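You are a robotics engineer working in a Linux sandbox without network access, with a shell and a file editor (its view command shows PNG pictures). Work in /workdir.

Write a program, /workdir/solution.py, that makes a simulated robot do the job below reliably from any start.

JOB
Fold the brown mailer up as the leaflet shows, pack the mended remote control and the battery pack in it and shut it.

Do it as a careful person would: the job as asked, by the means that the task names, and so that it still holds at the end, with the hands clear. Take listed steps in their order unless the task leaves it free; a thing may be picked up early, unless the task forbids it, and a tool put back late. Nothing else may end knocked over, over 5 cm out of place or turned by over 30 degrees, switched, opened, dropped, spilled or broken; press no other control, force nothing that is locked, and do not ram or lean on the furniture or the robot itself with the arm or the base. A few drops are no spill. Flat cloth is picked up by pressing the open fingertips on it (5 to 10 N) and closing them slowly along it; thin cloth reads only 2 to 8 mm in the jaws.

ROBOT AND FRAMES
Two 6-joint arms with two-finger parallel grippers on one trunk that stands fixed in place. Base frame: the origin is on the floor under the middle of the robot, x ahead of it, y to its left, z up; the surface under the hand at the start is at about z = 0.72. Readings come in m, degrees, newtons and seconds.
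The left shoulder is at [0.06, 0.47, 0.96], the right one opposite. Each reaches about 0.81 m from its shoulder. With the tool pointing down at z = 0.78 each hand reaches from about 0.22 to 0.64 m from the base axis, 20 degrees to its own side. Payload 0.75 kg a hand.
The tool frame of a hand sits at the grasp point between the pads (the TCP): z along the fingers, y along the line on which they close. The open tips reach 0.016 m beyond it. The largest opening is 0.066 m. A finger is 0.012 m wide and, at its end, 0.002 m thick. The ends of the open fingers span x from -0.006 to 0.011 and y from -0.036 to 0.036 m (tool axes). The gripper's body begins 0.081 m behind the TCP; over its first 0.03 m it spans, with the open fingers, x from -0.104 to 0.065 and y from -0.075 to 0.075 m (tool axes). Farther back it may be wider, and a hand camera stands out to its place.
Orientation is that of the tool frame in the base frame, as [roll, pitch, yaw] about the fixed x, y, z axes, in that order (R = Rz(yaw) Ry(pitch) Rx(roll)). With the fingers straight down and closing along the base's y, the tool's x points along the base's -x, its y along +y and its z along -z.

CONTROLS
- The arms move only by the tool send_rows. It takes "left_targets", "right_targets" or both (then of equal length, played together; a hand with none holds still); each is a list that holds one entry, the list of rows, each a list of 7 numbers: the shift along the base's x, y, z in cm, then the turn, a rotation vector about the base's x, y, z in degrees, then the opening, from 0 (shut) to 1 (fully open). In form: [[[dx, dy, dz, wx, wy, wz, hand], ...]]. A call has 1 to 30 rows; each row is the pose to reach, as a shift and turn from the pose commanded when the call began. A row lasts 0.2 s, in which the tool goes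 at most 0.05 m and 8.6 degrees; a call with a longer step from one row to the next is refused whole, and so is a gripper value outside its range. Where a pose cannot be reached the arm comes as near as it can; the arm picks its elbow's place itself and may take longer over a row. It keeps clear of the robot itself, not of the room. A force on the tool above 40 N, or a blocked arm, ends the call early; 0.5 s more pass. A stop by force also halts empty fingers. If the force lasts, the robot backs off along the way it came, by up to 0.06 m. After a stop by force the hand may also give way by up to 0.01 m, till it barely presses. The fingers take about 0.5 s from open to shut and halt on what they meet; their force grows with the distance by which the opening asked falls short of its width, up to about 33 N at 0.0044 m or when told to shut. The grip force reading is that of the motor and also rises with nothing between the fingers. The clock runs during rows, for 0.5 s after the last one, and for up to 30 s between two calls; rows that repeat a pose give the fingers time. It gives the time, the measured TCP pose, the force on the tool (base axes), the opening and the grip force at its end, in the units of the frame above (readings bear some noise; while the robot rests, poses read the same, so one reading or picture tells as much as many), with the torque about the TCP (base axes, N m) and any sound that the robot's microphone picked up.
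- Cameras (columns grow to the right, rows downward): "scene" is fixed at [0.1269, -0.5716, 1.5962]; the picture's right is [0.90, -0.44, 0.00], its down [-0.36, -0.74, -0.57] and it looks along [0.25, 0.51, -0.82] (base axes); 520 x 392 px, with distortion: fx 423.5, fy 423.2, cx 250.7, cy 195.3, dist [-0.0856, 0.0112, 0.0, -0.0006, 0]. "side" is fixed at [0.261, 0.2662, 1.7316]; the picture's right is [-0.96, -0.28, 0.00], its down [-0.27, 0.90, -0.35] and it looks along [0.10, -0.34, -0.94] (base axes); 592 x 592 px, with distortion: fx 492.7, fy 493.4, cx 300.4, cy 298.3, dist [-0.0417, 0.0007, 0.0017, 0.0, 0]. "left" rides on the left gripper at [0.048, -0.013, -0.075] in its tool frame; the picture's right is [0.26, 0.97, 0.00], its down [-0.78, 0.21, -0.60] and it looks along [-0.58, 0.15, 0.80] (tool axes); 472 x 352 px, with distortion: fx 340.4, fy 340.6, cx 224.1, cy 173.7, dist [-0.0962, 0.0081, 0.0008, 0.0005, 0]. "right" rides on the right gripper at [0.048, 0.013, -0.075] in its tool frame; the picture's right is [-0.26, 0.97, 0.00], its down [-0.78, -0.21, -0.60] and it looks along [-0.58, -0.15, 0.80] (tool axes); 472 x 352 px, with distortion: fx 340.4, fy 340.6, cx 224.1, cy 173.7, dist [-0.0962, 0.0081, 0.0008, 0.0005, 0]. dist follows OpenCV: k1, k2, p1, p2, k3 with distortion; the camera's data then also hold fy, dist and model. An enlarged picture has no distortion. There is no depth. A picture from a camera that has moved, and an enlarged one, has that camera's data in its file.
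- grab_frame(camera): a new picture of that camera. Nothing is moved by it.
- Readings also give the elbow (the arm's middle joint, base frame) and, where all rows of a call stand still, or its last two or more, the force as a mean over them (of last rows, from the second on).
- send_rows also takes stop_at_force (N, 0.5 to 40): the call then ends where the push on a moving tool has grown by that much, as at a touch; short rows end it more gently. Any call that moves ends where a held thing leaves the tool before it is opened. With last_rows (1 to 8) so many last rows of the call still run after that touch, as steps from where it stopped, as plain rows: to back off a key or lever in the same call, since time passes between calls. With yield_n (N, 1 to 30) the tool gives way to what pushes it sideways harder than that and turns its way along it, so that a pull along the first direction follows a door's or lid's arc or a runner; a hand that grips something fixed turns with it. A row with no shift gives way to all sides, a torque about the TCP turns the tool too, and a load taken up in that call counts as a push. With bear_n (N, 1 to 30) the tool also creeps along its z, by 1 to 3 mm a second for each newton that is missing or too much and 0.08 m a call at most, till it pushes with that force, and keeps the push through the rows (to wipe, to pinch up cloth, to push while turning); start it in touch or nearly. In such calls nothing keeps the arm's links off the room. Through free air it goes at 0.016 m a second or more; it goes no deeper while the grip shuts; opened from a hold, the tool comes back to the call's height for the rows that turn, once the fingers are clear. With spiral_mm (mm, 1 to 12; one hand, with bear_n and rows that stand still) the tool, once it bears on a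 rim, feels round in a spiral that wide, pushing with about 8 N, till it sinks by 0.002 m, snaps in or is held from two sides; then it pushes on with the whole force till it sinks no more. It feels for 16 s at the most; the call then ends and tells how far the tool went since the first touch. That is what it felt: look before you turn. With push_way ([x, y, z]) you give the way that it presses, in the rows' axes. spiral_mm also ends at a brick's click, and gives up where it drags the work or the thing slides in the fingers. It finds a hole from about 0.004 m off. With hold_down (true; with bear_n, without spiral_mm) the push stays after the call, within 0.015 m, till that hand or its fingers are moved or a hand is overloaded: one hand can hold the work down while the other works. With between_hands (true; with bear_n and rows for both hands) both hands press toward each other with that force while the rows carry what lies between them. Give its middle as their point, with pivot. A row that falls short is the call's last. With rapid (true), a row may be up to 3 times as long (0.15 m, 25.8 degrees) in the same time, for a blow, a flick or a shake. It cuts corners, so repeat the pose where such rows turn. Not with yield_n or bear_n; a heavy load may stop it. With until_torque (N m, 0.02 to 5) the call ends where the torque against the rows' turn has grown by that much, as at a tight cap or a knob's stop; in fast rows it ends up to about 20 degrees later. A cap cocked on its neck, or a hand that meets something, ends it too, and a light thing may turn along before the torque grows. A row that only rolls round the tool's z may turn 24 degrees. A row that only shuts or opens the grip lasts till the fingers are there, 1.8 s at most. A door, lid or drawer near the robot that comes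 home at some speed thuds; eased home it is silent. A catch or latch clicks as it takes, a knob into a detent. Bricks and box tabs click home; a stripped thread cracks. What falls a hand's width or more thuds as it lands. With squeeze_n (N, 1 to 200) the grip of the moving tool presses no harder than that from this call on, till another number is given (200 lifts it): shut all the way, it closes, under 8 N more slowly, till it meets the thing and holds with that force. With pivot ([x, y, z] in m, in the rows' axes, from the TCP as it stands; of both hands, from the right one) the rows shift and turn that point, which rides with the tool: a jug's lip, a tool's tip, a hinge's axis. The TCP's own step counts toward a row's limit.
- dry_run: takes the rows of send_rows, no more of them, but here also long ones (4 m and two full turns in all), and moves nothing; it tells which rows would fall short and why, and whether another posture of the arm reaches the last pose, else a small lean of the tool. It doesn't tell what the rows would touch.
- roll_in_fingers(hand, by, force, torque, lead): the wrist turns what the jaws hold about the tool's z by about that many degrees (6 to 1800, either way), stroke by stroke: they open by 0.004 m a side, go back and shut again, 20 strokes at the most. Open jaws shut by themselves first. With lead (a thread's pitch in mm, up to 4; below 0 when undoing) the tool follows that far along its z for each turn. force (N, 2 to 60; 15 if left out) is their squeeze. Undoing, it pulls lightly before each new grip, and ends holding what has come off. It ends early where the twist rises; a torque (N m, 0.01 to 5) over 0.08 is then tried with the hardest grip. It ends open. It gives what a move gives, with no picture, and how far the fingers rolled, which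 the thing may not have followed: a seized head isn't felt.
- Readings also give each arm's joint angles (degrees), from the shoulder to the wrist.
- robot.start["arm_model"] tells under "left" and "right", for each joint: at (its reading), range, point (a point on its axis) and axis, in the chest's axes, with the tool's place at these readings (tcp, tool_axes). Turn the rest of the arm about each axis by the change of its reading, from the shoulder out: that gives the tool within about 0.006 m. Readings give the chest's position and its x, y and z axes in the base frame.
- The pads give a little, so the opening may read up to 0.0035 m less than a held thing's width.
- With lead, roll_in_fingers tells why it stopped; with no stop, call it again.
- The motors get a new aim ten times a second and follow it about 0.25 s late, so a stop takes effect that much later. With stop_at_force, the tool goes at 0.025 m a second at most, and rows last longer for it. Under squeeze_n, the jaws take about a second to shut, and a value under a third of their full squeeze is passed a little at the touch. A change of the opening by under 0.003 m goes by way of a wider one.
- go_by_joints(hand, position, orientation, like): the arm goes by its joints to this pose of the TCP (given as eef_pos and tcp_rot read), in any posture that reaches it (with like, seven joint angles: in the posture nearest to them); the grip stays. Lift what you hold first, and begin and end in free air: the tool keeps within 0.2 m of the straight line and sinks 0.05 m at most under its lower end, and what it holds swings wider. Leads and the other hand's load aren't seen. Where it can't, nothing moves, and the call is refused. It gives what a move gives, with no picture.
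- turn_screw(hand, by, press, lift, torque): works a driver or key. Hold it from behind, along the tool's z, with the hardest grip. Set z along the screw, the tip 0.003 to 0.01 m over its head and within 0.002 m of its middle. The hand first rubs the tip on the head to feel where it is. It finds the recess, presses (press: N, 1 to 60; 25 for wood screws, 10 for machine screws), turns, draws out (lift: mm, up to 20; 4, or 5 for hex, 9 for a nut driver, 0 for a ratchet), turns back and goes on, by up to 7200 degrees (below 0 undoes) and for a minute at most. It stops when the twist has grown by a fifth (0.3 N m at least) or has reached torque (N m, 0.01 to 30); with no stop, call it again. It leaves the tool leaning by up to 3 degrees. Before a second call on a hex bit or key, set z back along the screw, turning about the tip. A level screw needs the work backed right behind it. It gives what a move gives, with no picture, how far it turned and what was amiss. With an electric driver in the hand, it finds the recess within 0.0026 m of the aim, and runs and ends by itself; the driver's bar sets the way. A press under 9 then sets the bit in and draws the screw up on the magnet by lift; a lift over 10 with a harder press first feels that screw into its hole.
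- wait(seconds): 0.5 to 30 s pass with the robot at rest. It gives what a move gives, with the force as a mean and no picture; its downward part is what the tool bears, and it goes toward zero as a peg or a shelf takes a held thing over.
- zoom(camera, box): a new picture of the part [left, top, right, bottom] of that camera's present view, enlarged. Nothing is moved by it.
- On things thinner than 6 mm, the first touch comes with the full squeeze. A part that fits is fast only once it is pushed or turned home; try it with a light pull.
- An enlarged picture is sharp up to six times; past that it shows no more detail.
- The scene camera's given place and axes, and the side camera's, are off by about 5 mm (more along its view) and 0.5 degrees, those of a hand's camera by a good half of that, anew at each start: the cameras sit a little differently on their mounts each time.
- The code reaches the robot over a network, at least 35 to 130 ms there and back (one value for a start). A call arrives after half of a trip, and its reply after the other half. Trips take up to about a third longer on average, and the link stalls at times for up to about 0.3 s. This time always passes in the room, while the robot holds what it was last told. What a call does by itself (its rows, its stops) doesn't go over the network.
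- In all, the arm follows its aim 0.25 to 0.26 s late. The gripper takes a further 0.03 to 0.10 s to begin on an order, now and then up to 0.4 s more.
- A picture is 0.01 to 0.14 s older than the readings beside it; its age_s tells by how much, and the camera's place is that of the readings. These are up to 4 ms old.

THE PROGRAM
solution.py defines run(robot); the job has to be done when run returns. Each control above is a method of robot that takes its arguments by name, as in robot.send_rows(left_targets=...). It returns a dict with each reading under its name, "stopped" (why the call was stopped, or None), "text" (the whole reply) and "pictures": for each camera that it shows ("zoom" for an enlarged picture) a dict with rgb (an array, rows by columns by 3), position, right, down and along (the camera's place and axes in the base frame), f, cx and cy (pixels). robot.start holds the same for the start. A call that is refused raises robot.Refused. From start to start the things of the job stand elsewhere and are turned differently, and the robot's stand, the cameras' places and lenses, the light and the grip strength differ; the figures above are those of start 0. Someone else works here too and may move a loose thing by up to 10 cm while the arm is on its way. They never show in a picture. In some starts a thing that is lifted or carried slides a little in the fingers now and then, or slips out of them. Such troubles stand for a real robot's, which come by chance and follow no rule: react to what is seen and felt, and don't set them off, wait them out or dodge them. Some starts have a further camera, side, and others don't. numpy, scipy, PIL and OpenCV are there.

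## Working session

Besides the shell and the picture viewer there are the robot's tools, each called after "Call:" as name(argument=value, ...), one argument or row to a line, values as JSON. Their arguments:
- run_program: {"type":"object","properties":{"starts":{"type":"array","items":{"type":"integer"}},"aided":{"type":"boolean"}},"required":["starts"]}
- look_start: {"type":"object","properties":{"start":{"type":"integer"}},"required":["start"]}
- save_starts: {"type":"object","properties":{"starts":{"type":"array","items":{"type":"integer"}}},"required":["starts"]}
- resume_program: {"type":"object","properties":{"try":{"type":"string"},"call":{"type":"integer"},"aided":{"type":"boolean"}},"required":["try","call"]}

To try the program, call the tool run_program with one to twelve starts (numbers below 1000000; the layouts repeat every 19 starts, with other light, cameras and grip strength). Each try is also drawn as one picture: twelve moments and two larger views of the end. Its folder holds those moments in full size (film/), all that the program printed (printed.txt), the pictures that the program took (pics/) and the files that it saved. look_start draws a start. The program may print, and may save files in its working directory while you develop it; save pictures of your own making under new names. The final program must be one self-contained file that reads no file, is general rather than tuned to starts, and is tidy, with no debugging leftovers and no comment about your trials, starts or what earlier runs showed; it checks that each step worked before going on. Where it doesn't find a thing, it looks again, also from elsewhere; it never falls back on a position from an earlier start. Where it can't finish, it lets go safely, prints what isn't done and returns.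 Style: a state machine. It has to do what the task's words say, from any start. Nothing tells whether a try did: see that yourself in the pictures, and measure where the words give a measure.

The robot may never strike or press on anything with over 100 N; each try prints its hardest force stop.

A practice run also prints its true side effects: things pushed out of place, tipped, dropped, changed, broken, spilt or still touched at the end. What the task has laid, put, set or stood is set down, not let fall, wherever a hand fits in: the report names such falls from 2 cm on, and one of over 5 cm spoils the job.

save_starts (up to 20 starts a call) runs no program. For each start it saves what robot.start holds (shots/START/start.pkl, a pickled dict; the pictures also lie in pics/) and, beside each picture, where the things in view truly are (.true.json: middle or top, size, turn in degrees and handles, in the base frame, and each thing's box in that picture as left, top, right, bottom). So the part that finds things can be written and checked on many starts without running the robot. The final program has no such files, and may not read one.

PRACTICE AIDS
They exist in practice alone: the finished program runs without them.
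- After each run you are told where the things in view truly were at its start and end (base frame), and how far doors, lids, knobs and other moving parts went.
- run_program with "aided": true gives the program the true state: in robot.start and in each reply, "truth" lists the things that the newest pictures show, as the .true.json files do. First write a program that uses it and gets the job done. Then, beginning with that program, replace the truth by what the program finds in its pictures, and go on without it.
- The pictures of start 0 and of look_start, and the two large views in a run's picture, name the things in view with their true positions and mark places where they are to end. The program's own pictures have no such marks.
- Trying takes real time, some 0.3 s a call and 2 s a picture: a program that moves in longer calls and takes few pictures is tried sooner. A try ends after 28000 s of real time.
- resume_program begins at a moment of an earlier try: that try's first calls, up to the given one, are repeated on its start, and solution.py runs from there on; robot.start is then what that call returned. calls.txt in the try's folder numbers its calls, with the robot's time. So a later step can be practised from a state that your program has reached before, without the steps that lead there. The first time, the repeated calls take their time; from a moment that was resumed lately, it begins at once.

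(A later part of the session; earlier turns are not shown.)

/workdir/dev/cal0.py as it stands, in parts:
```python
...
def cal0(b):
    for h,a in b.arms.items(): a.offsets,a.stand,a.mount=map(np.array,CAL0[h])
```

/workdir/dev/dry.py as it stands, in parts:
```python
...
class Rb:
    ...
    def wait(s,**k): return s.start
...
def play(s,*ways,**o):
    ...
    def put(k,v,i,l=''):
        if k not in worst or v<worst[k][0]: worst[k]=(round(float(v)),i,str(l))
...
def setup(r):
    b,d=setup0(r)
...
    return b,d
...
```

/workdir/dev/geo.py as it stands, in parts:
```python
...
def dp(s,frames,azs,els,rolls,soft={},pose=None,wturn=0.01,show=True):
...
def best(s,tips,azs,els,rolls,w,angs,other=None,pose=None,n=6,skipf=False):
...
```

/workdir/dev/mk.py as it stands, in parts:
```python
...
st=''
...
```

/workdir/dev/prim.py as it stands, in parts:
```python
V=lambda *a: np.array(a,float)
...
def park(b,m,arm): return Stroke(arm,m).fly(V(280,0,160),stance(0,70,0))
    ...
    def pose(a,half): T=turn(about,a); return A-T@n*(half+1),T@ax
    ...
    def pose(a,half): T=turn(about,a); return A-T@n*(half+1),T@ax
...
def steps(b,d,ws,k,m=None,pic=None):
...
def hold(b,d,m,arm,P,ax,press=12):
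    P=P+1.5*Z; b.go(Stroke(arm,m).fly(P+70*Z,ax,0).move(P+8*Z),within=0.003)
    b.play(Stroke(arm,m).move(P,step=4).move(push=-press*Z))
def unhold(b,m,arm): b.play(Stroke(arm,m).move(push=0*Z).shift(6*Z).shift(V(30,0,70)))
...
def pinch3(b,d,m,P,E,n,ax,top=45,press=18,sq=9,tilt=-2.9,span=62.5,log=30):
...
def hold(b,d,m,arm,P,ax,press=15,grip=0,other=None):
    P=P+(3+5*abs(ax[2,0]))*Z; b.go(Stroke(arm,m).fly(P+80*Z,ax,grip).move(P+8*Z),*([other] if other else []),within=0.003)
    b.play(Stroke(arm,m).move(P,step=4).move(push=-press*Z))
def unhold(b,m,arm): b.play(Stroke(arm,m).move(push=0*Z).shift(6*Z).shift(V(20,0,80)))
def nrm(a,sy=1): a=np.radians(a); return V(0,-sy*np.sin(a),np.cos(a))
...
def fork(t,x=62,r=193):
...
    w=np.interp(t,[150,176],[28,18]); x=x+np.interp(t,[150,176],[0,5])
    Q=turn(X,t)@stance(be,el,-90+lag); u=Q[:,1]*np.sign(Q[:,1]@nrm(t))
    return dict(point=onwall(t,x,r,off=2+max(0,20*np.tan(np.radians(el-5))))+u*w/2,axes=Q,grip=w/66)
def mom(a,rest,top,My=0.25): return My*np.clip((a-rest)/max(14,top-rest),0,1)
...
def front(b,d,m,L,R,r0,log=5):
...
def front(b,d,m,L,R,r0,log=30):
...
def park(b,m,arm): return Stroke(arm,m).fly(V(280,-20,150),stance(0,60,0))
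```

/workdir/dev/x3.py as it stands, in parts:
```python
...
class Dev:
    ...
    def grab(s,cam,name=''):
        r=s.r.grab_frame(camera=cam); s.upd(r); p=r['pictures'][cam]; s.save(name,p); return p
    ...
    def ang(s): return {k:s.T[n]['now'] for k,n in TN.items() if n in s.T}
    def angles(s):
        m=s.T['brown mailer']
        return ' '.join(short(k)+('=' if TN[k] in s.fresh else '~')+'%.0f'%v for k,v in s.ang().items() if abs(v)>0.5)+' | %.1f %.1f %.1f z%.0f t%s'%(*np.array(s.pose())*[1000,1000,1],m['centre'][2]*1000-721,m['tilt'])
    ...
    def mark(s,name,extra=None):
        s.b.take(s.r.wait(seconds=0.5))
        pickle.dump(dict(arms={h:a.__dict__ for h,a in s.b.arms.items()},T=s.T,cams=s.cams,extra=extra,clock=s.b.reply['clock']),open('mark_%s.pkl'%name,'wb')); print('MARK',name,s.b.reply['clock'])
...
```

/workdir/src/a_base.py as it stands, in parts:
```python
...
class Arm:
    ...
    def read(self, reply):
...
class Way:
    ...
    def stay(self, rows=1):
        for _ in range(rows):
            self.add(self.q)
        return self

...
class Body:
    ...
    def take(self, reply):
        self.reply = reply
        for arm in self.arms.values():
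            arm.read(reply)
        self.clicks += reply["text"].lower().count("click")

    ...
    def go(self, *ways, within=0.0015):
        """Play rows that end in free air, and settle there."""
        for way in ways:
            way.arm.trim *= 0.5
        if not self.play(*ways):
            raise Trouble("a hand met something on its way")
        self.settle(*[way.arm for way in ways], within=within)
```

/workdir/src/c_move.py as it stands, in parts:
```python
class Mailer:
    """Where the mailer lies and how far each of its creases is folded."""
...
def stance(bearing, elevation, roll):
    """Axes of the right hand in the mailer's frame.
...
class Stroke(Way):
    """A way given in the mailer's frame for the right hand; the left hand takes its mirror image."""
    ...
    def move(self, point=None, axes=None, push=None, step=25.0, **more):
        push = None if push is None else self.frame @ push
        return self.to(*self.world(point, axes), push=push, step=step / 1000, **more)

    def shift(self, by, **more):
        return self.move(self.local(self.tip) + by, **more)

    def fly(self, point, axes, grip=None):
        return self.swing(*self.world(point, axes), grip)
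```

```bash
cd /workdir; cat dev/prim.py dev/x3.py dev/cal0.py dev/mk.py dev/e25.py
```

```text
V=lambda *a: np.array(a,float)
def drag(b,d,m,goal,press=7,mu=0.4,P=V(128,20,4.5),ax=stance(10,60,0)):
    m.put(*d.pose()); arms=(b.left,b.right)
    b.go(*[Stroke(a,m).fly(P+40*Z,ax,0).move(P+8*Z) for a in arms])
    b.play(*[Stroke(a,m).move(P,step=4).move(push=-press*Z) for a in arms])
    ws=[Stroke(a,m) for a in arms]; p0=np.array([*m.origin[:2],m.yaw]); n=int(max(np.linalg.norm(p0[:2]-goal[:2])/0.01,abs(p0[2]-goal[2])/3))+1
    for k in range(1,n+1):
        m.put(*(p0+(np.array(goal)-p0)*k/n))
        for w in ws: p,R=Stroke(w.arm,m).world(P,ax); w.to(p,R,push=press*(mu*unit(p-w.tip)-Z))
    b.play(*ws)
    for a in arms: d.st(a,m,'dragged')
    b.play(*[Stroke(a,m).move(push=0*Z).shift(5*Z).shift(V(40,0,60)) for a in arms]); print(d.angles()); m.put(*d.pose())
def park(b,m,arm): return Stroke(arm,m).fly(V(280,0,160),stance(0,70,0))
def pinch(b,d,m,arm,E,n,ax,top=45,press=12,sq=7,tilt=-1.8,span=63.0,look=False):
    m.put(*d.pose()); about=np.cross(-n,Z); low=5*abs(ax[2,0]); A=E+n*(span+1)+(3+low)*Z
    def pose(a,half): T=turn(about,a); return A-T@n*(half+1),T@ax
    p,R=pose(tilt,33)
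    b.go(Stroke(arm,m).fly(p+40*Z,R,1).move(p+8*Z),within=0.0006)
    b.play(Stroke(arm,m).move(p,step=4).move(push=-press*Z)); d.st(arm,m,'press')
    w=Stroke(arm,m); print('   tilt err',np.degrees(w.frame.T@log_turn(arm.pose()[1]@w.R.T))*-arm.side)
    b.play(Stroke(arm,m).move(grip=54/66).stay(2),squeeze_n=sq); d.st(arm,m,'squeeze')
    if look: d.grab(arm.name); d.zoom("scene",m.at(E*[-arm.side,1,1]),0.07)
    half=arm.opening*500
    b.play(Stroke(arm,m).move(*pose(6,half),degrees=2.5)); d.st(arm,m,6)
    w=Stroke(arm,m)
    for a in np.arange(10,top+1,5): w.move(*pose(a,half))
    b.play(w); d.st(arm,m,top)
    b.play(Stroke(arm,m).move(grip=1),squeeze_n=200); d.st(arm,m,'open')
    b.play(Stroke(arm,m).move(push=0*Z).shift(8*Z-4*n).shift(50*Z-15*n)); d.st(arm,m,'off')
def pinchN(b,d,m,arms,E,n,ax,top=45,press=12,sq=8,tilt=-2.2,span=63.0,rate=5,log=0):
    m.put(*d.pose()); about=np.cross(-n,Z); low=5*abs(ax[2,0]); A=E+n*(span+1)+(3+low)*Z
    def pose(a,half): T=turn(about,a); return A-T@n*(half+1),T@ax
    p,R=pose(tilt,33)
    b.go(*[Stroke(a,m).fly(p+40*Z,R,1).move(p+8*Z) for a in arms],within=0.0006)
    b.play(*[Stroke(a,m).move(p,step=4).move(push=-press*Z) for a in arms])
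    b.play(*[Stroke(a,m).move(grip=50/66) for a in arms],squeeze_n=sq)
    for a in arms: d.st(a,m,'squeeze')
    ws=[Stroke(a,m) for a in arms]
    for w in ws:
        for a in np.arange(3,top+1,rate): w.move(*pose(a,w.arm.opening*500),degrees=20)
    steps(b,d,ws,log or 30)
    ok=all(a.opening>0.053 for a in arms)
    b.play(*[Stroke(a,m).move(grip=1) for a in arms],squeeze_n=200)
    b.play(*[Stroke(a,m).move(push=0*Z).shift(8*Z-4*n).shift(50*Z-15*n) for a in arms]); print('off',ok,d.angles()); return ok
def steps(b,d,ws,k,m=None,pic=None):
    rows=[w.rows for w in ws]
    for i in range(0,len(rows[0]),k):
        for w,r in zip(ws,rows): w.rows=r[i:i+k]; w.q=w.rows[-1][0]
        ok=b.play(*ws)
        if pic: pic()
        if m: d.st(ws[0].arm,m,'  %d'%i)
        else: print('      ',[round(w.arm.opening*1000,1) for w in ws],d.angles())
        if not ok: return False
    return True
def onwall(a,x,r,sy=1,off=6):
    a=np.radians(a); return np.array([x,sy*(59+r*np.cos(a)+off*np.sin(a)),1.5+r*np.sin(a)-off*np.cos(a)])
def hold(b,d,m,arm,P,ax,press=12):
    P=P+1.5*Z; b.go(Stroke(arm,m).fly(P+70*Z,ax,0).move(P+8*Z),within=0.003)
    b.play(Stroke(arm,m).move(P,step=4).move(push=-press*Z))
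def unhold(b,m,arm): b.play(Stroke(arm,m).move(push=0*Z).shift(6*Z).shift(V(30,0,70)))
def lift_back(b,d,m,P,F,press=18,sq=8,tilt=-1.8,span=63,log=30):
    m.put(*d.pose())
    T=turn(Z,-4); E=V(107,117.2,0); n=T@-Y; ax=T@stance(0,95,0)
    about=np.cross(-n,Z); low=5*abs(ax[2,0]); A=E+n*(span+1)+(3+low)*Z
    def pose(a,half): T=turn(about,a); return A-T@n*(half+1),T@ax
    p,Q=pose(tilt,33); W0=V(144,192,8); bear=-10
    b.go(Stroke(P,m).fly(p+40*Z,Q,1).move(p+8*Z),Stroke(F,m).fly(W0+V(15,0,60),stance(bear,36,0),0).move(W0),within=0.0007)
    b.play(Stroke(P,m).move(p,step=4).move(push=-press*Z))
    b.play(Stroke(P,m).move(*pose(tilt,31.5),grip=50/66),squeeze_n=sq); d.st(P,m,'squeeze')
    u,v=Stroke(P,m),Stroke(F,m)
    for a in (0.5,4,8,12): u.move(*pose(a,31.5)); v.stay()
    u.move(*pose(14,31.5)); v.move(V(130,192,10),degrees=20)
    u.move(*pose(16,31.5)); v.move(V(122,191,20),stance(bear,30,0),degrees=20)
    steps(b,d,[u,v],log)
    u,v=Stroke(P,m),Stroke(F,m)
    u.move(*pose(20,33),grip=1); v.stay(len(u.rows))
    for a,t,x,el in ((25,15,112,24),(30,21,102,18),(35,27,94,14),(40,33,88,12),(44,39,84,12),(46,44,82,12)):
        u.move(*pose(a,33),degrees=20); v.move(onwall(t,x,130),stance(bear,el,0),degrees=20)
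    b.play(u,v,squeeze_n=200); d.st(F,m,'top'); d.st(P,m,'top'); d.grab('side')
    b.play(Stroke(F,m).move(onwall(28,110,130),stance(bear,18,0)).move(onwall(14,135,130),stance(bear,26,0)).move(V(165,190,30)).move(V(180,190,80))); d.st(F,m,'out')
    b.play(Stroke(P,m).move(push=0*Z).shift(8*Z+4*n).shift(50*Z+25*n)); print(d.angles())
def pinch3(b,d,m,P,E,n,ax,top=45,press=18,sq=9,tilt=-2.9,span=62.5,log=30):
    m.put(*d.pose())
    about=np.cross(-n,Z); low=5*abs(ax[2,0]); A=E+n*(span+1)+(3+low)*Z
    def pose(a,half): T=turn(about,a); return A-T@n*(half+1),T@ax
    p,Q=pose(tilt,33); out=[]
    def rec(t):
        w=Stroke(P,m); te=np.degrees(w.frame.T@log_turn(P.pose()[1]@w.R.T))*-P.side
        print('   %s op%.1f z%.1f te%.1f'%(t,P.opening*1000,w.local(P.pose()[0])[2],te@about),d.angles())
    b.go(Stroke(P,m).fly(p+40*Z,Q,1).move(p+7*Z),within=0.0007)
    b.play(Stroke(P,m).move(p,step=4).move(push=-press*Z)); rec('P')
    b.play(Stroke(P,m).move(*pose(tilt,31.5),grip=60/66).stay(),squeeze_n=sq); rec('S')
    u=Stroke(P,m)
    for a in np.arange(tilt+0.8,2,1): u.move(*pose(a,31),grip=52/66)
    for a in np.arange(5,top+1,5): u.move(*pose(a,31))
    steps(b,d,[u],log); ok=P.opening>0.054
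    T=turn(about,top)
    b.play(Stroke(P,m).move(*pose(top,33),grip=1,push=-4*Z).stay().move(push=0*Z).shift(8*Z-3*n).shift(50*Z-10*n),squeeze_n=200); rec('off')
    if P.lost: b.place(P,*P.pose())
    return ok
def hold(b,d,m,arm,P,ax,press=15,grip=0,other=None):
    P=P+(3+5*abs(ax[2,0]))*Z; b.go(Stroke(arm,m).fly(P+80*Z,ax,grip).move(P+8*Z),*([other] if other else []),within=0.003)
    b.play(Stroke(arm,m).move(P,step=4).move(push=-press*Z))
def unhold(b,m,arm): b.play(Stroke(arm,m).move(push=0*Z).shift(6*Z).shift(V(20,0,80)))
def nrm(a,sy=1): a=np.radians(a); return V(0,-sy*np.sin(a),np.cos(a))
def moment(a,rest,k=0.006): return k*max(0,min(a-rest,0.43*a+8))
def fork(t,x=62,r=193):
    el=np.interp(t,[12,25,40,60,80,100,120,140,160,176],[26,15,8,5,0,0,-8,-14,-23,-35]); lag=np.interp(t,[60,120,176],[0,15,0]); be=np.interp(t,[25,60],[-8,0])
    w=np.interp(t,[150,176],[28,18]); x=x+np.interp(t,[150,176],[0,5])
    Q=turn(X,t)@stance(be,el,-90+lag); u=Q[:,1]*np.sign(Q[:,1]@nrm(t))
    return dict(point=onwall(t,x,r,off=2+max(0,20*np.tan(np.radians(el-5))))+u*w/2,axes=Q,grip=w/66)
def mom(a,rest,top,My=0.25): return My*np.clip((a-rest)/max(14,top-rest),0,1)
def edgefork(t,x=25,deep=12):
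    w=np.interp(t,[20,35,50],[66,40,26])
    p=onwall(t,x,61,-1,1.5)+V(0,1,-deep) if t<90 else onwall(t,x,61-deep,-1,1.5)
    return dict(point=p+V(0,w/2,0),grip=w/66)
def front(b,d,m,L,R,r0,log=5):
    m.put(*d.pose()); ax=stance(0,58,0); p=edgefork(r0)['point']-6*Y; p[2]=max(p[2],8); m.moving='front'
    hold(b,d,m,L,V(15,28,0),stance(15,60,30),press=22,other=Stroke(R,m).fly(p+V(60,0,60),ax,1)); d.st(L,m,'held'); m.put(*d.pose())
    b.go(Stroke(R,m).move(p))
    w=Stroke(R,m).move(**edgefork(r0),push=3*Y)
    for t in np.linspace(r0+5,152,20):
        a=np.radians(t); w.move(**edgefork(t),push=mom(t,r0,45)/55*1000*nrm(t,-1)+3*max(0,np.cos(a))*V(0,np.cos(a),-np.sin(a)))
    steps(b,d,[w],log,m)
    b.play(Stroke(R,m).move(push=9*nrm(150,-1)).stay(15)); d.st(R,m,'dwell'); d.grab('side'); d.st(R,m,'dwell')
    w=Stroke(R,m)
    for t in np.linspace(140,90,6): w.move(**edgefork(t),push=mom(t,88,150)/49*1000*nrm(t,-1))
    b.play(w.shift(-8*Y).shift(V(20,0,50)).shift(V(80,0,30))); unhold(b,m,L); print(d.angles())
def front(b,d,m,L,R,r0,log=30):
    m.put(*d.pose()); ax=stance(0,58,0); p=edgefork(r0)['point']-6*Y; p[2]=max(p[2],8); m.moving='front'; HA=stance(15,58,30)
    hold(b,d,m,L,V(22,0,0),HA,press=16,other=Stroke(R,m).fly(p+V(60,0,60),ax,1)); d.st(L,m,'held'); m.put(*d.pose())
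    b.go(Stroke(R,m).move(p))
    def stroke(w,angles,r0,top):
        for t in angles:
            a=np.radians(t); w.move(**edgefork(t),push=mom(t,r0,top,0.3)/55*1000*nrm(t,-1)+3*max(0,np.cos(a))*V(0,np.cos(a),-np.sin(a)))
        return w
    b.play(stroke(Stroke(R,m).move(**edgefork(r0),push=3*Y),np.linspace(r0+5,100,12),r0,45)); d.st(R,m,100); d.st(L,m,100)
    w=stroke(Stroke(R,m),(85,70,55),48,100); w.move(edgefork(48)['point']-4*Y,push=0*Z); b.play(w)
    H=V(18,28,5.5); b.play(Stroke(L,m).move(push=0*Z).shift(8*Z).move(H+8*Z).stay().move(H,step=4).move(push=-16*Z)); d.st(L,m,'hop')
    b.play(stroke(Stroke(R,m),np.linspace(48,150,13),48,100).move(push=8*nrm(150,-1)).stay(14)); d.st(R,m,150); d.st(L,m,150)
    w=stroke(Stroke(R,m),np.linspace(140,90,6),88,150)
    b.play(w.shift(-10*Y,push=0*Z).shift(V(20,0,50)).shift(V(80,0,30))); m.angles['front']=86; m.moving=''; unhold(b,m,L); print(d.angles())
def back2(b,d,m,L,R,r0):
    m.put(*d.pose()); b.play(Stroke(L,m).move(V(156,0,120)))
    f=fork(r0); p=f['point']-4*nrm(r0)
    hold(b,d,m,L,V(154,0,0),stance(0,46,0),press=18,grip=1,other=Stroke(R,m).fly(V(220,100,170),f['axes'],0.6)); d.st(L,m,'held'); m.put(*d.pose())
    b.go(Stroke(R,m).move(p+V(45,0,0))); m.moving='flap,lid,back,wing'
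    w=Stroke(R,m).move(p,step=15)
    for t in np.linspace(r0+8,154,15): w.move(**fork(t),push=mom(t,r0,85,0.3)/193*1000*nrm(t),degrees=15)
    b.play(w); d.grab('side'); d.st(R,m,'over'); b.take(b.robot.wait(seconds=5)); d.grab('scene');  d.st(R,m,'over')
    w=Stroke(R,m)
    for t in np.linspace(143,88,6): w.move(**fork(t),push=mom(t,86,154)/193*1000*nrm(t),degrees=15)
    b.play(w.shift(V(50,0,0),grip=0.8).shift(V(60,0,0))); m.angles.update(back=84,lid=6); m.moving=''; d.st(R,m,'back'); unhold(b,m,L); b.play(park(b,m,L),park(b,m,R)); d.grab('side'); print(d.angles())
def park(b,m,arm): return Stroke(arm,m).fly(V(280,-20,150),stance(0,60,0))

import pickle, time, base64
from PIL import Image
np.set_printoptions(precision=1,suppress=True,linewidth=170)
TN={'front':'front wall','back':'back wall','lid':'lid','flap':'tuck flap'}
for s_,n_ in ((1,'right'),(-1,'left')):
    for a_,b_ in (('front ear','front ear'),('back ear','back ear'),('wing','lid wing'),('outer','outer wall'),('top','wall top'),('inner','inner wall')): TN[a_,s_]=n_+' '+b_
def short(n): return n if isinstance(n,str) else ('R' if n[1]>0 else 'L')+''.join(w[0] for w in n[0].split())
class Dev:
    def __init__(s,body):
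        s.b=body; s.r=body.robot; s.T={}; s.fresh=set(); s.upd(s.r.start); s.k=0; s.cams={}; s.calls=0
        for k,p in s.r.start.get('pictures',{}).items(): s.cams[k]={a:v for a,v in p.items() if a!='rgb'}; s.cams[k]['shape']=p['rgb'].shape[:2]
        take=body.take
        def take2(reply):
            take(reply); s.upd(reply)
            for line in reply['text'].split('\n'):
                if any(w in line.lower() for w in ('click','thud','sound','crack','heard','short','reach')): print('   TEXT',line[:260])
        body.take=take2
    def upd(s,r):
        if r.get('truth'): s.fresh=set()
        for t in r.get('truth',[]) or []: n=t['name'].replace('brown mailer ',''); s.T[n]=t; s.fresh.add(n)
    def save(s,name,p):
        s.k+=1; name='v%02d_%s'%(s.k,name)
        Image.fromarray(p['rgb']).save(name+'.png')
        pickle.dump({'cam':{k:v for k,v in p.items() if k!='rgb'},'T':s.T,'fresh':s.fresh,'read':{k:v for k,v in s.b.reply.items() if k not in('pictures',)}},open(name+'.pkl','wb'))
    def grab(s,cam,name=''):
        r=s.r.grab_frame(camera=cam); s.upd(r); p=r['pictures'][cam]; s.save(name,p); return p
    def zoom(s,cam,P,half,name=''):
        c=s.cams[cam]
        d=np.array(P)-c['position']; z=d@c['along']
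        x,y=d@c['right']/z,d@c['down']/z; k=1+c['dist'][0]*(x*x+y*y)
        u=c['cx']+c['f']*x*k; v=c['cy']+c['f']*y*k; w=half*c['f']/z
        H,W=c['shape']; hh=w*H/W
        r=s.r.zoom(camera=cam,box=[int(max(0,u-w)),int(max(0,v-hh)),int(min(W,u+w)),int(min(H,v+hh))]); s.upd(r); p=r['pictures']['zoom']
        s.save(name,p); return p
    def ang(s): return {k:s.T[n]['now'] for k,n in TN.items() if n in s.T}
    def angles(s):
        m=s.T['brown mailer']
        return ' '.join(short(k)+('=' if TN[k] in s.fresh else '~')+'%.0f'%v for k,v in s.ang().items() if abs(v)>0.5)+' | %.1f %.1f %.1f z%.0f t%s'%(*np.array(s.pose())*[1000,1000,1],m['centre'][2]*1000-721,m['tilt'])
    def pose(s):
        F=panel_frames(s.ang()); A=[[0,0]]; B=[s.T['brown mailer']['centre'][:2]]
        for k,n in TN.items():
            if n not in s.fresh: continue
            par,pt,out,poly=PANELS[k]; q=par; ok=True
            while q!='base': ok&=TN[q] in s.fresh; q=PANELS[q][0]
            if not ok: continue
            p=np.array([*pt,1.5])
            if not isinstance(k,str) and k[0] not in('outer','top','inner'): continue
            R,t=F[k]; A.append((R@p+t)[:2]/1000); B.append(s.T[n]['pivot'][:2])
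            P=np.array(poly); c=np.r_[(P.min(0)+P.max(0))/2,1.5]
            if k in('front','back','lid') or k[0] in('outer','top'): A.append((R@c+t)[:2]/1000); B.append(s.T[n]['centre'][:2])
        A=np.array(A);B=np.array(B); a=A-A.mean(0); b=B-B.mean(0); y0=np.radians(s.T['brown mailer']['yaw'])
        yaw=np.arctan2((a[:,0]*b[:,1]-a[:,1]*b[:,0]).sum()+0.001*np.sin(y0),(a*b).sum()+0.001*np.cos(y0))
        o=B.mean(0)-rot_z(yaw)[:2,:2]@A.mean(0); return o[0],o[1],np.degrees(yaw)
    def st(s,arm,m,tag=''):
        F=m.axes@np.diag([-arm.side,1,1]); print(tag,arm.name[0],'tip',(arm.pose()[0]-m.origin)@F*1000,'miss',arm.miss()@F*1000,'F',arm.force@F,'op %.1f'%(arm.opening*1000),'|',s.angles())
    def mark(s,name,extra=None):
        s.b.take(s.r.wait(seconds=0.5))
        pickle.dump(dict(arms={h:a.__dict__ for h,a in s.b.arms.items()},T=s.T,cams=s.cams,extra=extra,clock=s.b.reply['clock']),open('mark_%s.pkl'%name,'wb')); print('MARK',name,s.b.reply['clock'])
def setup(robot):
    b=Body(robot); d=Dev(b); d.extra=None
    if STATE:
        S=pickle.loads(base64.b64decode(STATE))
        for h,a in b.arms.items(): a.lost=False; a.__dict__.update(S['arms'][h])
        d.T=dict(S['T'],**d.T); d.cams=S['cams']; d.extra=S['extra']
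    return b,d
def tipzoom(d,arm,name=''):
    r=d.r.zoom(camera=arm.name,box=[60,120,400,300]); d.upd(r); d.save(name,r['pictures']['zoom'])
CAL0={'right': [[-0.00499, 0.00428, 0.00296, 0.00844, -0.01452, -0.00649], [-0.0027, 5e-05, 0.00134, 0.00377, -0.00235, -0.00055], [0.00165, 0.00043, 0.00041, -0.00617, -0.00014, -0.0004]], 'left': [[-0.02201, 0.0028, -0.00053, 0.07062, -0.01118, -0.09817], [-0.00062, -0.00262, 0.00064, 0.0058, -0.00218, -0.00245], [0.00237, 0.00062, -0.00347, -0.00318, 0.0014, -0.00251]]}
def cal0(b):
    for h,a in b.arms.items(): a.offsets,a.stand,a.mount=map(np.array,CAL0[h])
import sys,glob,base64,pickle,re
# mk.py exp.py [run mark]
src=''.join(open(f).read() for f in sorted(glob.glob('/workdir/src/[a-y]_*.py')))
st=''
if len(sys.argv)>2:
    D=glob.glob('/workdir/runs/%03d_*'%int(sys.argv[2]))[0]; raw=open(D+'/mark_%s.pkl'%sys.argv[3],'rb').read(); st=base64.b64encode(raw).decode()
    t=pickle.loads(raw)['clock']; print(D.split('/')[-1],'clock',t,[l.strip()[:50] for l in open(D+'/calls.txt') if ' wait' in l and any(abs(float(x)-t)<0.7 for x in re.findall(r'\d+\.\d+',l)[:2])])
f=open("/workdir/solution.py","w"); f.write(src+'\nSTATE=%r\n'%st+open('/workdir/dev/x3.py').read()+open('/workdir/dev/cal0.py').read()+open('/workdir/dev/prim.py').read()+open(sys.argv[1]).read()); f.close()
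import os; os.system('python3 /workdir/dev/dry.py')
def run(robot):
    b,d=setup(robot); cal0(b); L,R=b.left,b.right; m=Mailer(*d.pose())
    b.play(Stroke(R,m).shift(V(70,0,0)).move(V(170,80,150)),Stroke(L,m).shift(V(130,0,20))); m.angles['back']=34
    drag(b,d,m,V(0.40,0,-90),P=V(130,0,4.5))
    pinch3(b,d,m,R,V(70,-120,0),Y,stance(0,80,0))
    front(b,d,m,L,R,d.ang()['front']); back2(b,d,m,L,R,d.ang()['back']); d.mark('e')
```

```bash
cd /workdir; cat dev/dry.py dev/geo.py dev/e22.py dev/e23.py; cat dev/g7.py
```

```text
# local dry run of solution.py: perfect arms, checks reach, slab, table, hand-hand
import sys,pickle,numpy as np,traceback
G={}; exec(open('/workdir/dev/geo.py').read(),G); handpts=G['handpts']
from scipy.spatial import cKDTree
N={}; exec(compile(open('/workdir/solution.py').read(),'solution.py','exec'),N)
class Rb:
    start=pickle.load(open('/workdir/shots/0/start.pkl','rb')); Refused=Exception
    def wait(s,**k): return s.start
def cloud(a,q,g):
    tip,R=a.pose(q); P,L=handpts(66*g,-a.side); return tip+P@R.T/1000,L
rows=[0]
def play(s,*ways,**o):
    n=max(len(w.rows) for w in ways); rows[0]+=n+3; worst={}
    def put(k,v,i,l=''):
        if k not in worst or v<worst[k][0]: worst[k]=(round(float(v)),i,str(l))
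    for w in ways: w.stay(n-len(w.rows))
    FR=N['panel_frames'](dict(A0,**{}) | M[0].angles)
    for i in range(n):
        for w in ways: a=w.arm; a.q=a.goal=w.rows[i][0]; a.grip=w.rows[i][1]; a.push=w.rows[i][2]; a.opening=0.066*a.grip
        C={h:cloud(a,a.q,a.grip) for h,a in s.arms.items()}
        for w in ways:
            a=w.arm; P,L=C[a.name]; h=a.name[0]; q=a.q
            put(h+'room',np.degrees(min((q-N['JOINT_LOW']).min(),(N['JOINT_HIGH']-q).min(),abs(q[4]))),i,np.degrees(q).round())
            m=(L!='tip')&(L!='fing'); z=(P[m,2]-0.72)*1000; put(h+'table',z.min(),i,L[m][z.argmin()])
            k=np.maximum(P[:,0]-0.185,P[:,2]-0.84)*1000; put(h+'slab',k.min(),i,L[k.argmin()])
            for pn,(Rp,t) in FR.items():
                if abs(Rp[2,2]-1)<1e-4: continue
                p=((P-M[0].origin)@M[0].axes*1000-t)@Rp; mm=(np.abs(p[:,2]-1.5)<9)&(L!='tip')
                if any(z in str(pn) for z in getattr(M[0],'moving','').split(',') if z): continue
                if mm.any():
                    sd=G['polyd'](p[mm,:2],N['PANELS'][pn][3]); dd=np.hypot(np.maximum(sd,0),p[mm,2]-1.5)-1.5; put(h+':'+N['short'](pn),dd.min()+4,i,L[mm][dd.argmin()])
        D=cKDTree(C['left'][0]).query(C['right'][0][::2])[0]*1000; put('hands',D.min()-4,i,C['right'][1][::2][D.argmin()])
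    bad={k:v for k,v in worst.items() if v[0]<8}
    if bad: print('line',[f.lineno for f in traceback.extract_stack() if f.filename=='solution.py'],'of',n,bad)
    return True
N['Body'].play=play; N['Body'].take=lambda s,r:None; N['Body'].settle=lambda s,*a,**k:None
D=N['Dev']
for f in ('grab','zoom','st','mark'): setattr(D,f,lambda *a,**k:None)
D.angles=lambda s:''
last=[None]; put0=N['Mailer'].put; pose0=D.pose
M=[None]; A0={}
def put(s,*p): last[0]=p; M[0]=s; put0(s,*p)
N['Mailer'].put=put; D.pose=lambda s: last[0] or pose0(s)
setup0=N['setup']
def setup(r):
    b,d=setup0(r)
    if N['STATE']: d.T=pickle.loads(N['base64'].b64decode(N['STATE']))['T']; d.fresh=set(d.T); A0.update(d.ang())
    return b,d
N['setup']=setup; N['print']=lambda *a,**k:None; N['tipzoom']=lambda *a,**k:None
try: N['run'](Rb()); print('dry ok, about %.0f s'%(rows[0]*0.2))
except Exception as e: print('DRY FAIL',repr(e),[(f.lineno,f.line[:110]) for f in traceback.extract_tb(e.__traceback__) if f.filename=='solution.py'][:2])
exec(open('/workdir/src/a_base.py').read()); exec(open('/workdir/src/b_model.py').read())
import pickle
np.set_printoptions(precision=1,suppress=True,linewidth=170)
_S=pickle.load(open('/workdir/shots/0/start.pkl','rb'))
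ARM={1:Arm('right',_S),-1:Arm('left',_S)}
def boxpts(x,y,h,st=9):
    xs,ys,hs=[np.linspace(a,b,max(2,int(abs(b-a)/st)+2)) for a,b in (x,y,h)]
    G=np.stack(np.meshgrid(xs,ys,hs,indexing='ij'),-1); m=np.ones(G.shape[:3],bool); m[1:-1,1:-1,1:-1]=False
    return G[m]
_HP={}
def handpts(w,s=1):
    # tool frame, origin tip midpoint, mm ; returns pts, labels
    k=(round(w),s)
    if k in _HP: return _HP[k]
    P=[];L=[]
    for f in (1,-1):
        for h in [0,3,6,10,14,18,23,28,34,40,46,52,59,66,74,82,90]:
            hw=5+0.354*min(h,66); a=w/2+0.096*min(h,66); b=w/2+2+0.466*min(h,80)
            for x in np.linspace(-hw,hw,int(hw/4)+2):
                for y in (a,b): P.append([x,f*y,-h]); L.append('tip' if h<=10 else 'fing')
            for y in np.linspace(a,b,int((b-a)/6)+2)[1:-1]:
                for x in (-hw,hw): P.append([x,f*y,-h]); L.append('tip' if h<=10 else 'fing')
    for nm,x,y,h in (('rail',(-27,23),(-72,72),(97,122)),('body',(-32,28),(-32,32),(122,235)),('cam',(25,63),(13*s-20,13*s+20),(88,112)),('d405',(-106,-27),(-23,23),(95,140))):
        B=boxpts(x,y,h); B[:,2]*=-1; P+=B.tolist(); L+=[nm]*len(B)
    _HP[k]=np.array(P),np.array(L); return _HP[k]
def polyd(p,poly):
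    a=np.array(poly,float); b=np.roll(a,-1,0); e=b-a; d=p[:,None]-a[None]
    t=np.clip((d*e).sum(2)/((e*e).sum(1)+1e-9),0,1); dist=np.linalg.norm(d-t[...,None]*e,axis=2).min(1)
    cr=((a[None,:,1]>p[:,None,1])!=(b[None,:,1]>p[:,None,1]))&(p[:,None,0]<a[None,:,0]+(p[:,None,1]-a[None,:,1])*e[None,:,0]/(e[None,:,1]+1e-12))
    return np.where(cr.sum(1)%2==1,-dist,dist)
def W(pose,p): return np.array([pose[0],pose[1],TABLE])+(np.asarray(p)@turn(Z,pose[2]).T)/1000
POSE=(0.345,0,-90)
def cloud(s,tip,R,w,pose=None):
    pose=pose or POSE; P,L=handpts(w,s); P=P@R.T+tip
    B=turn(Z,pose[2]); arm=ARM[s]; q=arm.joints_for(W(pose,tip),B@R); room=arm.room(W(pose,tip),B@R)
    if q is not None:
        pts=arm.chain(q)[2]; e,wr=[(B.T@(v-W(pose,[0,0,0])))*1000 for v in (pts[2],pts[3])]
        ax=unit(wr-e); n1=unit(np.cross(ax,Z)); n2=np.cross(ax,n1)
        F=np.array([e+(wr-e)*t+28*(np.cos(a)*n1+np.sin(a)*n2) for t in np.linspace(0.3,1,12) for a in np.arange(6)*1.047])
        P=np.vstack([P,F]); L=np.r_[L,['fore']*len(F)]
    return P,L,room,q
def clear(s,tip,R,w,ang,pose=None,lim=12,skip=('tip',),other=None):
    pose=pose or POSE; P,L,room,q=cloud(s,np.array(tip,float),R,w,pose); out={}
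    keep=~np.isin(L,skip); P=P[keep]; L=L[keep]
    def put(n,d):
        i=d.argmin()
        if d[i]<lim: out[n]=(round(float(d[i])),str(L[i]))
    put('table',np.where(L=='fing',P[:,2]+8,P[:,2]))
    Wp=W(pose,P); put('slab',np.maximum(Wp[:,0]-0.18,Wp[:,2]-0.84)*1000)
    for n,(Rp,t) in panel_frames(ang).items():
        if abs(Rp[2,2]-1)<1e-6: continue
        p=(P-t)@Rp; m=np.abs(p[:,2]-1.5)<lim+2
        if m.any():
            d=np.full(len(P),99.); sd=polyd(p[m,:2],PANELS[n][3]); dz=p[m,2]-1.5
            d[m]=np.hypot(np.maximum(sd,0),dz)-1.5
            near=(np.abs(dz)<5)&(sd<0)
            if (dz[near]>0).any() and (dz[near]<0).any(): d[np.where(m)[0][near]]=sd[near]
            put(n if isinstance(n,str) else n[0]+'%+d'%n[1],d)
    if other is not None:
        from scipy.spatial import cKDTree
        put('hand',cKDTree(other).query(P)[0]-8)
    return room,out,(None if q is None else np.degrees(q).round())
def hand(s,az,el,roll=0):
    # az from own side toward the lid; roll 0: D405 on top; +90: D405 toward the lid
    R=turn(Z,az)@turn(Y,-el)@turn(X,-roll)@tool_axes(-X,-Y)
    if s<0: M=np.diag([-1.,1,1]); R=M@R@np.diag([1.,-1,1])
    return R
if False:
    print(hand(1,0,0,0),hand(1,0,90,90),hand(-1,0,30,90))
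def cost_of(room,out,soft={},want=8):
    c=max(0,14-room)**2*0.5
    for n,(d,l) in out.items():
        w=soft.get(n,1.0); c+=w*min(max(0,want-d),40)**2*0.2
    return c
def dp(s,frames,azs,els,rolls,soft={},pose=None,wturn=0.01,show=True):
    # frames: list of (tipfun(R)->tip, w, ang, other)
    G=[(a,e,r) for a in azs for e in els for r in rolls]; Rs=np.array([hand(s,*g) for g in G])
    tr=np.einsum('aij,bij->ab',Rs,Rs); D=np.degrees(np.arccos(np.clip((tr-1)/2,-1,1)))**2*wturn
    acc=None; back=[]; info=[]
    for tip,w,ang,*o in frames:
        res=[clear(s,tip(R) if callable(tip) else tip,R,w,ang,pose,other=o[0] if o else None) for R in Rs]; info.append(res)
        c=np.array([cost_of(r[0],r[1],soft) for r in res])
        if acc is None: acc=c
        else: M=acc[:,None]+D; back.append(M.argmin(0)); acc=M.min(0)+c
    k=[int(acc.argmin())]
    for b in back[::-1]: k.append(int(b[k[-1]]))
    k=k[::-1]
    for i,j in enumerate(k): print(G[j],'room %.0f'%info[i][j][0],info[i][j][1],info[i][j][2])
    print('cost',acc.min()); return [G[j] for j in k]
def onwall(a,x,r,sy=1,off=6):
    a=np.radians(a); return np.array([x,sy*(59+r*np.cos(a)+off*np.sin(a)),1.5+r*np.sin(a)-off*np.cos(a)])
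def best(s,tips,azs,els,rolls,w,angs,other=None,pose=None,n=6,skipf=False):
    res=[]
    for tip in tips:
        for g in [(a,e,r) for a in azs for e in els for r in rolls]:
            R=hand(s,*g); t=np.array(tip,float)*[s,1,1]; out={}
            if ARM[s].room(W(pose or POSE,t),turn(Z,(pose or POSE)[2])@R)<10: continue
            for i,ang in enumerate(angs):
                room,o,q=clear(s,t,R,w,ang,pose,lim=25,other=other if i==0 else None)
                for k,v in o.items():
                    if k=='table' and v[1]=='fing': continue
                    if k not in out or v[0]<out[k][0]: out[k]=v
            res.append((min([v[0] for v in out.values()]+[25]),round(room),tip,g,out,q))
    res.sort(key=lambda r:(-r[0],-r[1]))
    for r in res[:n]: print(*r)
def run(robot):
    b,d=setup(robot); cal0(b); L,R=b.left,b.right; m=Mailer(*d.pose())
    H=V(-25,-20,3); HA=stance(10,48,-90)
    hold(b,d,m,L,H-3*Z,HA,press=18); d.st(L,m,'held'); m.put(*d.pose())
    f=fork(11); p=f['point']-4*Z
    b.go(Stroke(R,m).fly(p+V(45,0,70),f['axes'],28/66).move(p+V(36,0,4)))
    w=Stroke(R,m).move(p,step=12)
    for t in np.arange(16,96,6): w.move(**fork(t),push=moment(t,12,0.004)/193*1000*nrm(t),degrees=12)
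    for t in (82,72,62): w.move(**fork(t),push=moment(t,42,0.004)/193*1000*nrm(t),degrees=15)
    b.play(w); d.st(R,m,'up')
    u,v=Stroke(L,m),Stroke(R,m); p0=np.array([*m.origin[:2],m.yaw]); goal=V(0.39,0,-90); n=8
    for k in range(1,n+1):
        m.put(*(p0+(goal-p0)*k/n)); p,Q=Stroke(L,m).world(H,HA); u.to(p,Q,push=10*(0.4*unit(p-u.tip)-Z))
        f=fork(62); v.to(*Stroke(R,m).world(f['point'],f['axes']))
    b.play(u,v); d.st(L,m,'dragged')
    b.play(Stroke(L,m).move(push=-10*Z),Stroke(R,m).move(**fork(46),push=0*Z,degrees=10))
    unhold(b,m,L); print(d.angles()); d.mark('d')
    m.put(*d.pose()); hold(b,d,m,L,V(154,0,0),stance(0,42,0),press=24,grip=1); d.st(L,m,'held'); m.put(*d.pose())
    w=Stroke(R,m)
    for t in np.linspace(54,174,16): w.move(**fork(t),push=moment(t,45,0.004)/193*1000*nrm(t),degrees=15)
    steps(b,d,[w],4,m); d.grab('side'); d.grab('scene')
    w=Stroke(R,m)
    for t in np.linspace(165,88,9): w.move(**fork(t),push=moment(t,86,0.004)/193*1000*nrm(t),degrees=15)
    b.play(w.shift(V(60,0,0))); d.st(R,m,'back'); unhold(b,m,L); b.play(park(b,m,L),park(b,m,R)); d.grab('side'); print(d.angles()); d.mark('e')
def run(robot):
    b,d=setup(robot); cal0(b); L,R=b.left,b.right; m=Mailer(*d.pose())
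    hold(b,d,m,L,V(156,0,0),stance(0,42,0),press=22,grip=1); d.st(L,m,'held'); m.put(*d.pose())
    w=Stroke(R,m)
    for t in np.linspace(54,140,12): w.move(**fork(t),push=mom(t,45,95)/193*1000*nrm(t),degrees=15)
    b.play(w); d.st(R,m,'over')
    ax=stance(28,50,0)
    b.play(Stroke(L,m).move(push=0*Z).shift(6*Z).shift(V(30,20,60),grip=0).move(V(150,75,90),ax).move(onwall(133,25,46,off=30)).move(onwall(133,25,46,off=12))); d.st(L,m,'above'); d.grab('scene')
    u,v=Stroke(L,m),Stroke(R,m)
    for t in np.linspace(134,174,9):
        u.move(onwall(t,25,46,off=5.5),push=0.33/46*1000*(nrm(t)-Z)/2,degrees=15); v.move(**fork(min(t+4,164)),push=0*Z,degrees=15)
        n=max(len(u.rows),len(v.rows)); u.stay(n-len(u.rows)); v.stay(n-len(v.rows))
    steps(b,d,[u,v],4,m); d.grab('side'); d.grab('scene')
    u,v=Stroke(L,m),Stroke(R,m)
    u.move(onwall(155,25,46,off=12),push=0*Z).move(onwall(140,25,46,off=40)).move(V(120,110,110)); v.move(**fork(157)).move(**fork(148))
    b.play(u,v); d.st(R,m,'off')
    w=Stroke(R,m)
    for t in np.linspace(138,90,6): w.move(**fork(t),push=mom(t,88,172)/193*1000*nrm(t),degrees=15)
    b.play(w.shift(V(60,0,0))); d.st(R,m,'back'); b.play(park(b,m,L),park(b,m,R)); d.grab('side'); print(d.angles()); d.mark('e')
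exec(open('/workdir/dev/geo.py').read())
P=(0.385,0,-90)
def onear(al,sy,e=43,z=12,off=6):
    a=np.radians(al); return np.array([95+e*np.cos(a)+off*np.sin(a),sy*(59-e*np.sin(a)+off*np.cos(a)),z])
for name,fe in (('front ear out',-10),('front ear in',82)):
    print(name)
    A={'back':85,'lid':6,'front':84,('inner',1):15,('front ear',1):fe}
    fr=[(onear(a,1,z=14),0,{**A,('back ear',1):a}) for a in (0,45,90,120,148)]
    dp(1,fr,range(-60,16,15),(25,35,45,60,70),(-90,-60,-30,0,30,60),soft={'back ear+1':0.15},pose=P,wturn=0.003)
```

View /workdir/runs/002_start2/leaf.png

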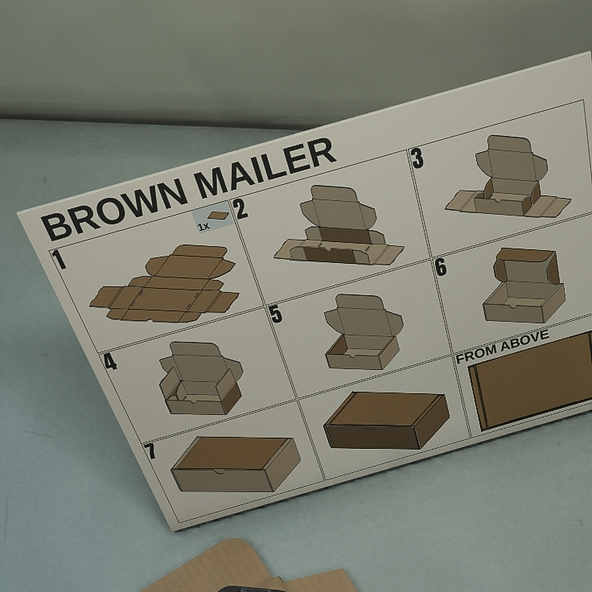

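View /workdir/start0/pics/000_scene.png

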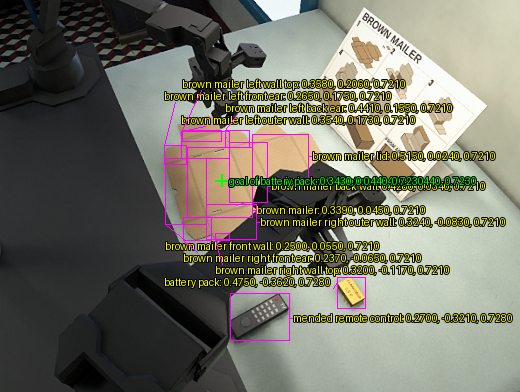

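```bash
cd /workdir; cat > dev/g8.py <<'E'
exec(open('/workdir/dev/geo.py').read())
P=(0.385,0,-90)
def onear(al,sy,e=43,z=12,off=6):
    a=np.radians(al); return np.array([95+e*np.cos(a)+off*np.sin(a),sy*(59-e*np.sin(a)+off*np.cos(a)),z])
B={'back':85,'lid':6,'front':84,('inner',1):15,('inner',-1):15}
print('back ear')
A={**B,('front ear',1):-10}
fr=[(onear(a,1,z=14),0,{**A,('back ear',1):a}) for a in (-10,45,90,125,160)]
dp(1,fr,range(-40,31,10),(30,38,45,55),(-110,-90,-70,-50),soft={'back ear+1':0.15},pose=P,wturn=0.003)
print('front ear')
A={**B,('back ear',1):85}
fr=[(onear(a,-1,z=14),0,{**A,('front ear',1):a}) for a in (-10,45,90,125,160)]
dp(1,fr,range(-20,31,10),(30,38,45,55),(-90,-60,-30,0,30),soft={'front ear+1':0.15},pose=P,wturn=0.003)
print('holder')
angs=[{**B,('back ear',-1):a,('front ear',-1):a} for a in (-10,85)]
best(-1,[(x,y,6) for x in (20,40) for y in (-20,-5)],(-15,0,15),(50,60,70),(-90,-60,-30,0),0,angs,pose=P)
E
time python3 dev/g8.py
```

```text
back ear
(20, 38, -90) room 15 {'back ear+1': (-5, 'fing')} [ 21.  55.  82.  62.  63. 140.]
(20, 38, -90) room 20 {'back ear+1': (4, 'fing'), 'wing+1': (12, 'rail')} [ 23.  50.  92.  67.  59. 135.]
(0, 45, -90) room 28 {'back ear+1': (8, 'fing')} [ 33.  42. 106.  86.  37. 137.]
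(-10, 45, -90) room 23 {'back ear+1': (5, 'fing')} [ 38.  42. 107. 100.  29. 136.]
(-20, 45, -90) room 16 {'front': (10, 'd405'), 'back': (10, 'fing'), 'lid': (5, 'fing'), 'front ear+1': (5, 'd405'), 'back ear+1': (2, 'fing'), 'wing+1': (5, 'fing')} [ 41.  43. 104. 112.  22. 135.]
cost 14.245503965344895
front ear
(-10, 38, -90) room 33 {'slab': (7, 'd405'), 'front ear+1': (-6, 'fing')} [ 37.  37. 134. 131.  46.  99.]
(-10, 38, -90) room 31 {'front ear+1': (2, 'fing')} [ 34.  39. 126. 123.  43. 106.]
(0, 45, -90) room 30 {'front ear+1': (8, 'fing')} [ 35.  40. 113.  94.  35. 130.]
(0, 45, -90) room 28 {'front ear+1': (4, 'fing'), 'back ear+1': (7, 'fing')} [ 39.  41. 110.  94.  34. 133.]
(10, 38, -90) room 25 {'front': (6, 'fing'), 'front ear+1': (1, 'fing'), 'back ear+1': (11, 'fing'), 'inner+1': (10, 'rail')} [ 38.  45. 106.  92.  44. 127.]
cost 11.003253122690024
holder
13 24 (20, -20, 6) (0, 70, -90) {'front': (15, 'fing'), 'back': (25, 'cam'), 'lid': (19, 'cam'), 'front ear-1': (13, 'fing'), 'wing-1': (19, 'cam'), 'back ear-1': (21, 'cam')} [-51.  46.  85. -22.  35. 145.]
13 24 (20, -5, 6) (-15, 70, -90) {'front': (16, 'fing'), 'lid': (13, 'cam'), 'front ear-1': (15, 'rail'), 'wing-1': (19, 'cam'), 'back ear-1': (15, 'cam')} [-52.  46.  85. -15.  31. 125.]
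9 24 (20, -5, 6) (-15, 70, -60) {'front': (10, 'fing'), 'lid': (9, 'rail'), 'front ear-1': (11, 'fing'), 'back ear-1': (15, 'cam')} [-52.  46.  85. -15.  31.  95.]
9 23 (20, -5, 6) (0, 70, -60) {'front': (17, 'rail'), 'back': (19, 'cam'), 'lid': (9, 'cam'), 'flap': (25, 'body'), 'front ear-1': (17, 'fing'), 'back ear-1': (9, 'cam'), 'wing-1': (10, 'cam')} [-50.  47.  82. -21.  37. 116.]
8 24 (20, -20, 6) (0, 70, 0) {'front': (8, 'fing'), 'lid': (10, 'rail'), 'front ear-1': (8, 'cam'), 'wing-1': (11, 'rail')} [-51.  46.  84. -22.  36.  55.]
7 22 (20, -20, 6) (15, 70, -60) {'front': (14, 'fing'), 'back': (21, 'cam'), 'lid': (10, 'cam'), 'flap': (24, 'body'), 'front ear-1': (19, 'fing'), 'back ear-1': (7, 'cam'), 'wing-1': (16, 'cam')} [-50.  48.  81. -25.  42. 132.]
real	0m19.546s
user	0m18.880s
sys	0m0.279s
```

```bash
cd /workdir; cat >> dev/prim.py <<'E'
def onear(al,sy,e=43,z=13,off=6):
    a=np.radians(al); return np.array([95+e*np.cos(a)+off*np.sin(a),sy*(59-e*np.sin(a)+off*np.cos(a)),z])
def earpose(al,sy):
    be=np.interp(al,[0,45,90,125,160],[18,16,0,-10,-14] if sy>0 else [-10,-10,0,2,10]); el=np.interp(al,[45,90,125,160],[38,45,45,42] if sy>0 else [36,44,44,38])
    return dict(point=onear(al,sy,off=np.interp(al,[0,60,125,160],[9,5,5,7])),axes=stance(be,el,-90))
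def earn(al,sy): a=np.radians(al); return V(-np.sin(a),-sy*np.cos(a),0)
def ear(b,d,m,arm,sy,a0=-12,top=156,dwell=10,log=30):
    m.moving='back ear' if sy>0 else 'front ear'
    f=earpose(a0-10,sy); b.go(Stroke(arm,m).fly(f['point']+V(50,sy*5,45),f['axes'],0).move(f['point']+V(25,0,4)).move(f['point']),within=0.002)
    w=Stroke(arm,m)
    for al in np.linspace(a0,top,18): w.move(**earpose(al,sy),push=mom(al,a0,0,0.09)/0.043*earn(al,sy),degrees=15)
    steps(b,d,[w.stay(dwell)],log,m)
    w=Stroke(arm,m)
    for al in np.linspace(top-12,75,6): w.move(**earpose(al,sy),push=mom(al,85,top,0.09)/0.043*earn(al,sy),degrees=15)
    b.play(w.shift(V(30,0,15))); m.angles[m.moving,-arm.side]=84; m.moving=''; d.st(arm,m,'ear')
def back2(b,d,m,L,R,r0):
    m.put(*d.pose()); b.play(Stroke(L,m).move(V(156,0,120)))
    f=fork(r0); p=f['point']-4*nrm(r0)
    hold(b,d,m,L,V(154,0,0),stance(0,46,0),press=18,grip=1,other=Stroke(R,m).fly(V(220,100,170),f['axes'],0.6)); d.st(L,m,'held'); m.put(*d.pose())
    b.go(Stroke(R,m).move(p+V(45,0,0))); m.moving='flap,lid,back,wing'
    w=Stroke(R,m).move(p,step=15)
    for t in np.linspace(r0+8,154,15): w.move(**fork(t),push=mom(t,r0,85,0.3)/193*1000*nrm(t),degrees=15)
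    b.play(w); d.grab('side'); d.st(R,m,'over'); b.take(b.robot.wait(seconds=5)); d.grab('scene');  d.st(R,m,'over')
    w=Stroke(R,m)
    for t in np.linspace(143,88,6): w.move(**fork(t),push=mom(t,86,154)/193*1000*nrm(t),degrees=15)
    b.play(w.shift(V(50,0,0),grip=0.8).shift(V(60,0,0))); m.angles.update(back=84,lid=6); m.moving=''; d.st(R,m,'back')
E
cat > dev/e27.py <<'E'
def run(robot):
    b,d=setup(robot); cal0(b); L,R=b.left,b.right; m=Mailer(*d.pose())
    b.play(Stroke(R,m).shift(V(70,0,0)).move(V(170,80,150)),Stroke(L,m).shift(V(130,0,20))); m.angles['back']=34
    pinch3(b,d,m,R,V(70,-120,0),Y,stance(0,80,0))
    front(b,d,m,L,R,d.ang()['front']); back2(b,d,m,L,R,d.ang()['back']); d.mark('e')
    m.put(*d.pose()); ear(b,d,m,R,1,log=6); d.grab('scene'); ear(b,d,m,R,-1,log=6); d.grab('scene'); d.grab('side'); print(d.angles())
    unhold(b,m,L); hold(b,d,m,R,V(154,0,0),stance(0,46,0),press=18,grip=1); m.put(*d.pose())
    ear(b,d,m,L,1); ear(b,d,m,L,-1); unhold(b,m,R); b.play(park(b,m,L),park(b,m,R)); d.grab('scene'); d.grab('side'); print(d.angles()); d.mark('f')
E
python3 dev/mk.py dev/e27.py 35 d
```

```text
line [684, 664, 547] of 6 {'r:Rfe': (4, 5, 'd405')}
line [684, 664, 547] of 6 {'r:Rfe': (4, 0, 'd405')}
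line [684, 664, 547] of 4 {'r:Rfe': (4, 0, 'd405')}
line [684, 661, 318] of 9 {'rslab': (-21, 5, 'd405')}
line [684, 664, 547] of 6 {'rslab': (-13, 0, 'd405')}
line [685, 600, 318] of 22 {'r:Ri': (5, 0, 'fing')}
line [686, 664, 547] of 28 {'l:Lfe': (4, 17, 'd405')}
line [686, 661, 318] of 9 {'lslab': (-21, 5, 'd405')}
line [686, 664, 547] of 28 {'lslab': (-13, 0, 'd405')}
dry ok, about 126 s
035_start0 clock 105.7 ['56 105.7 s wait']
```

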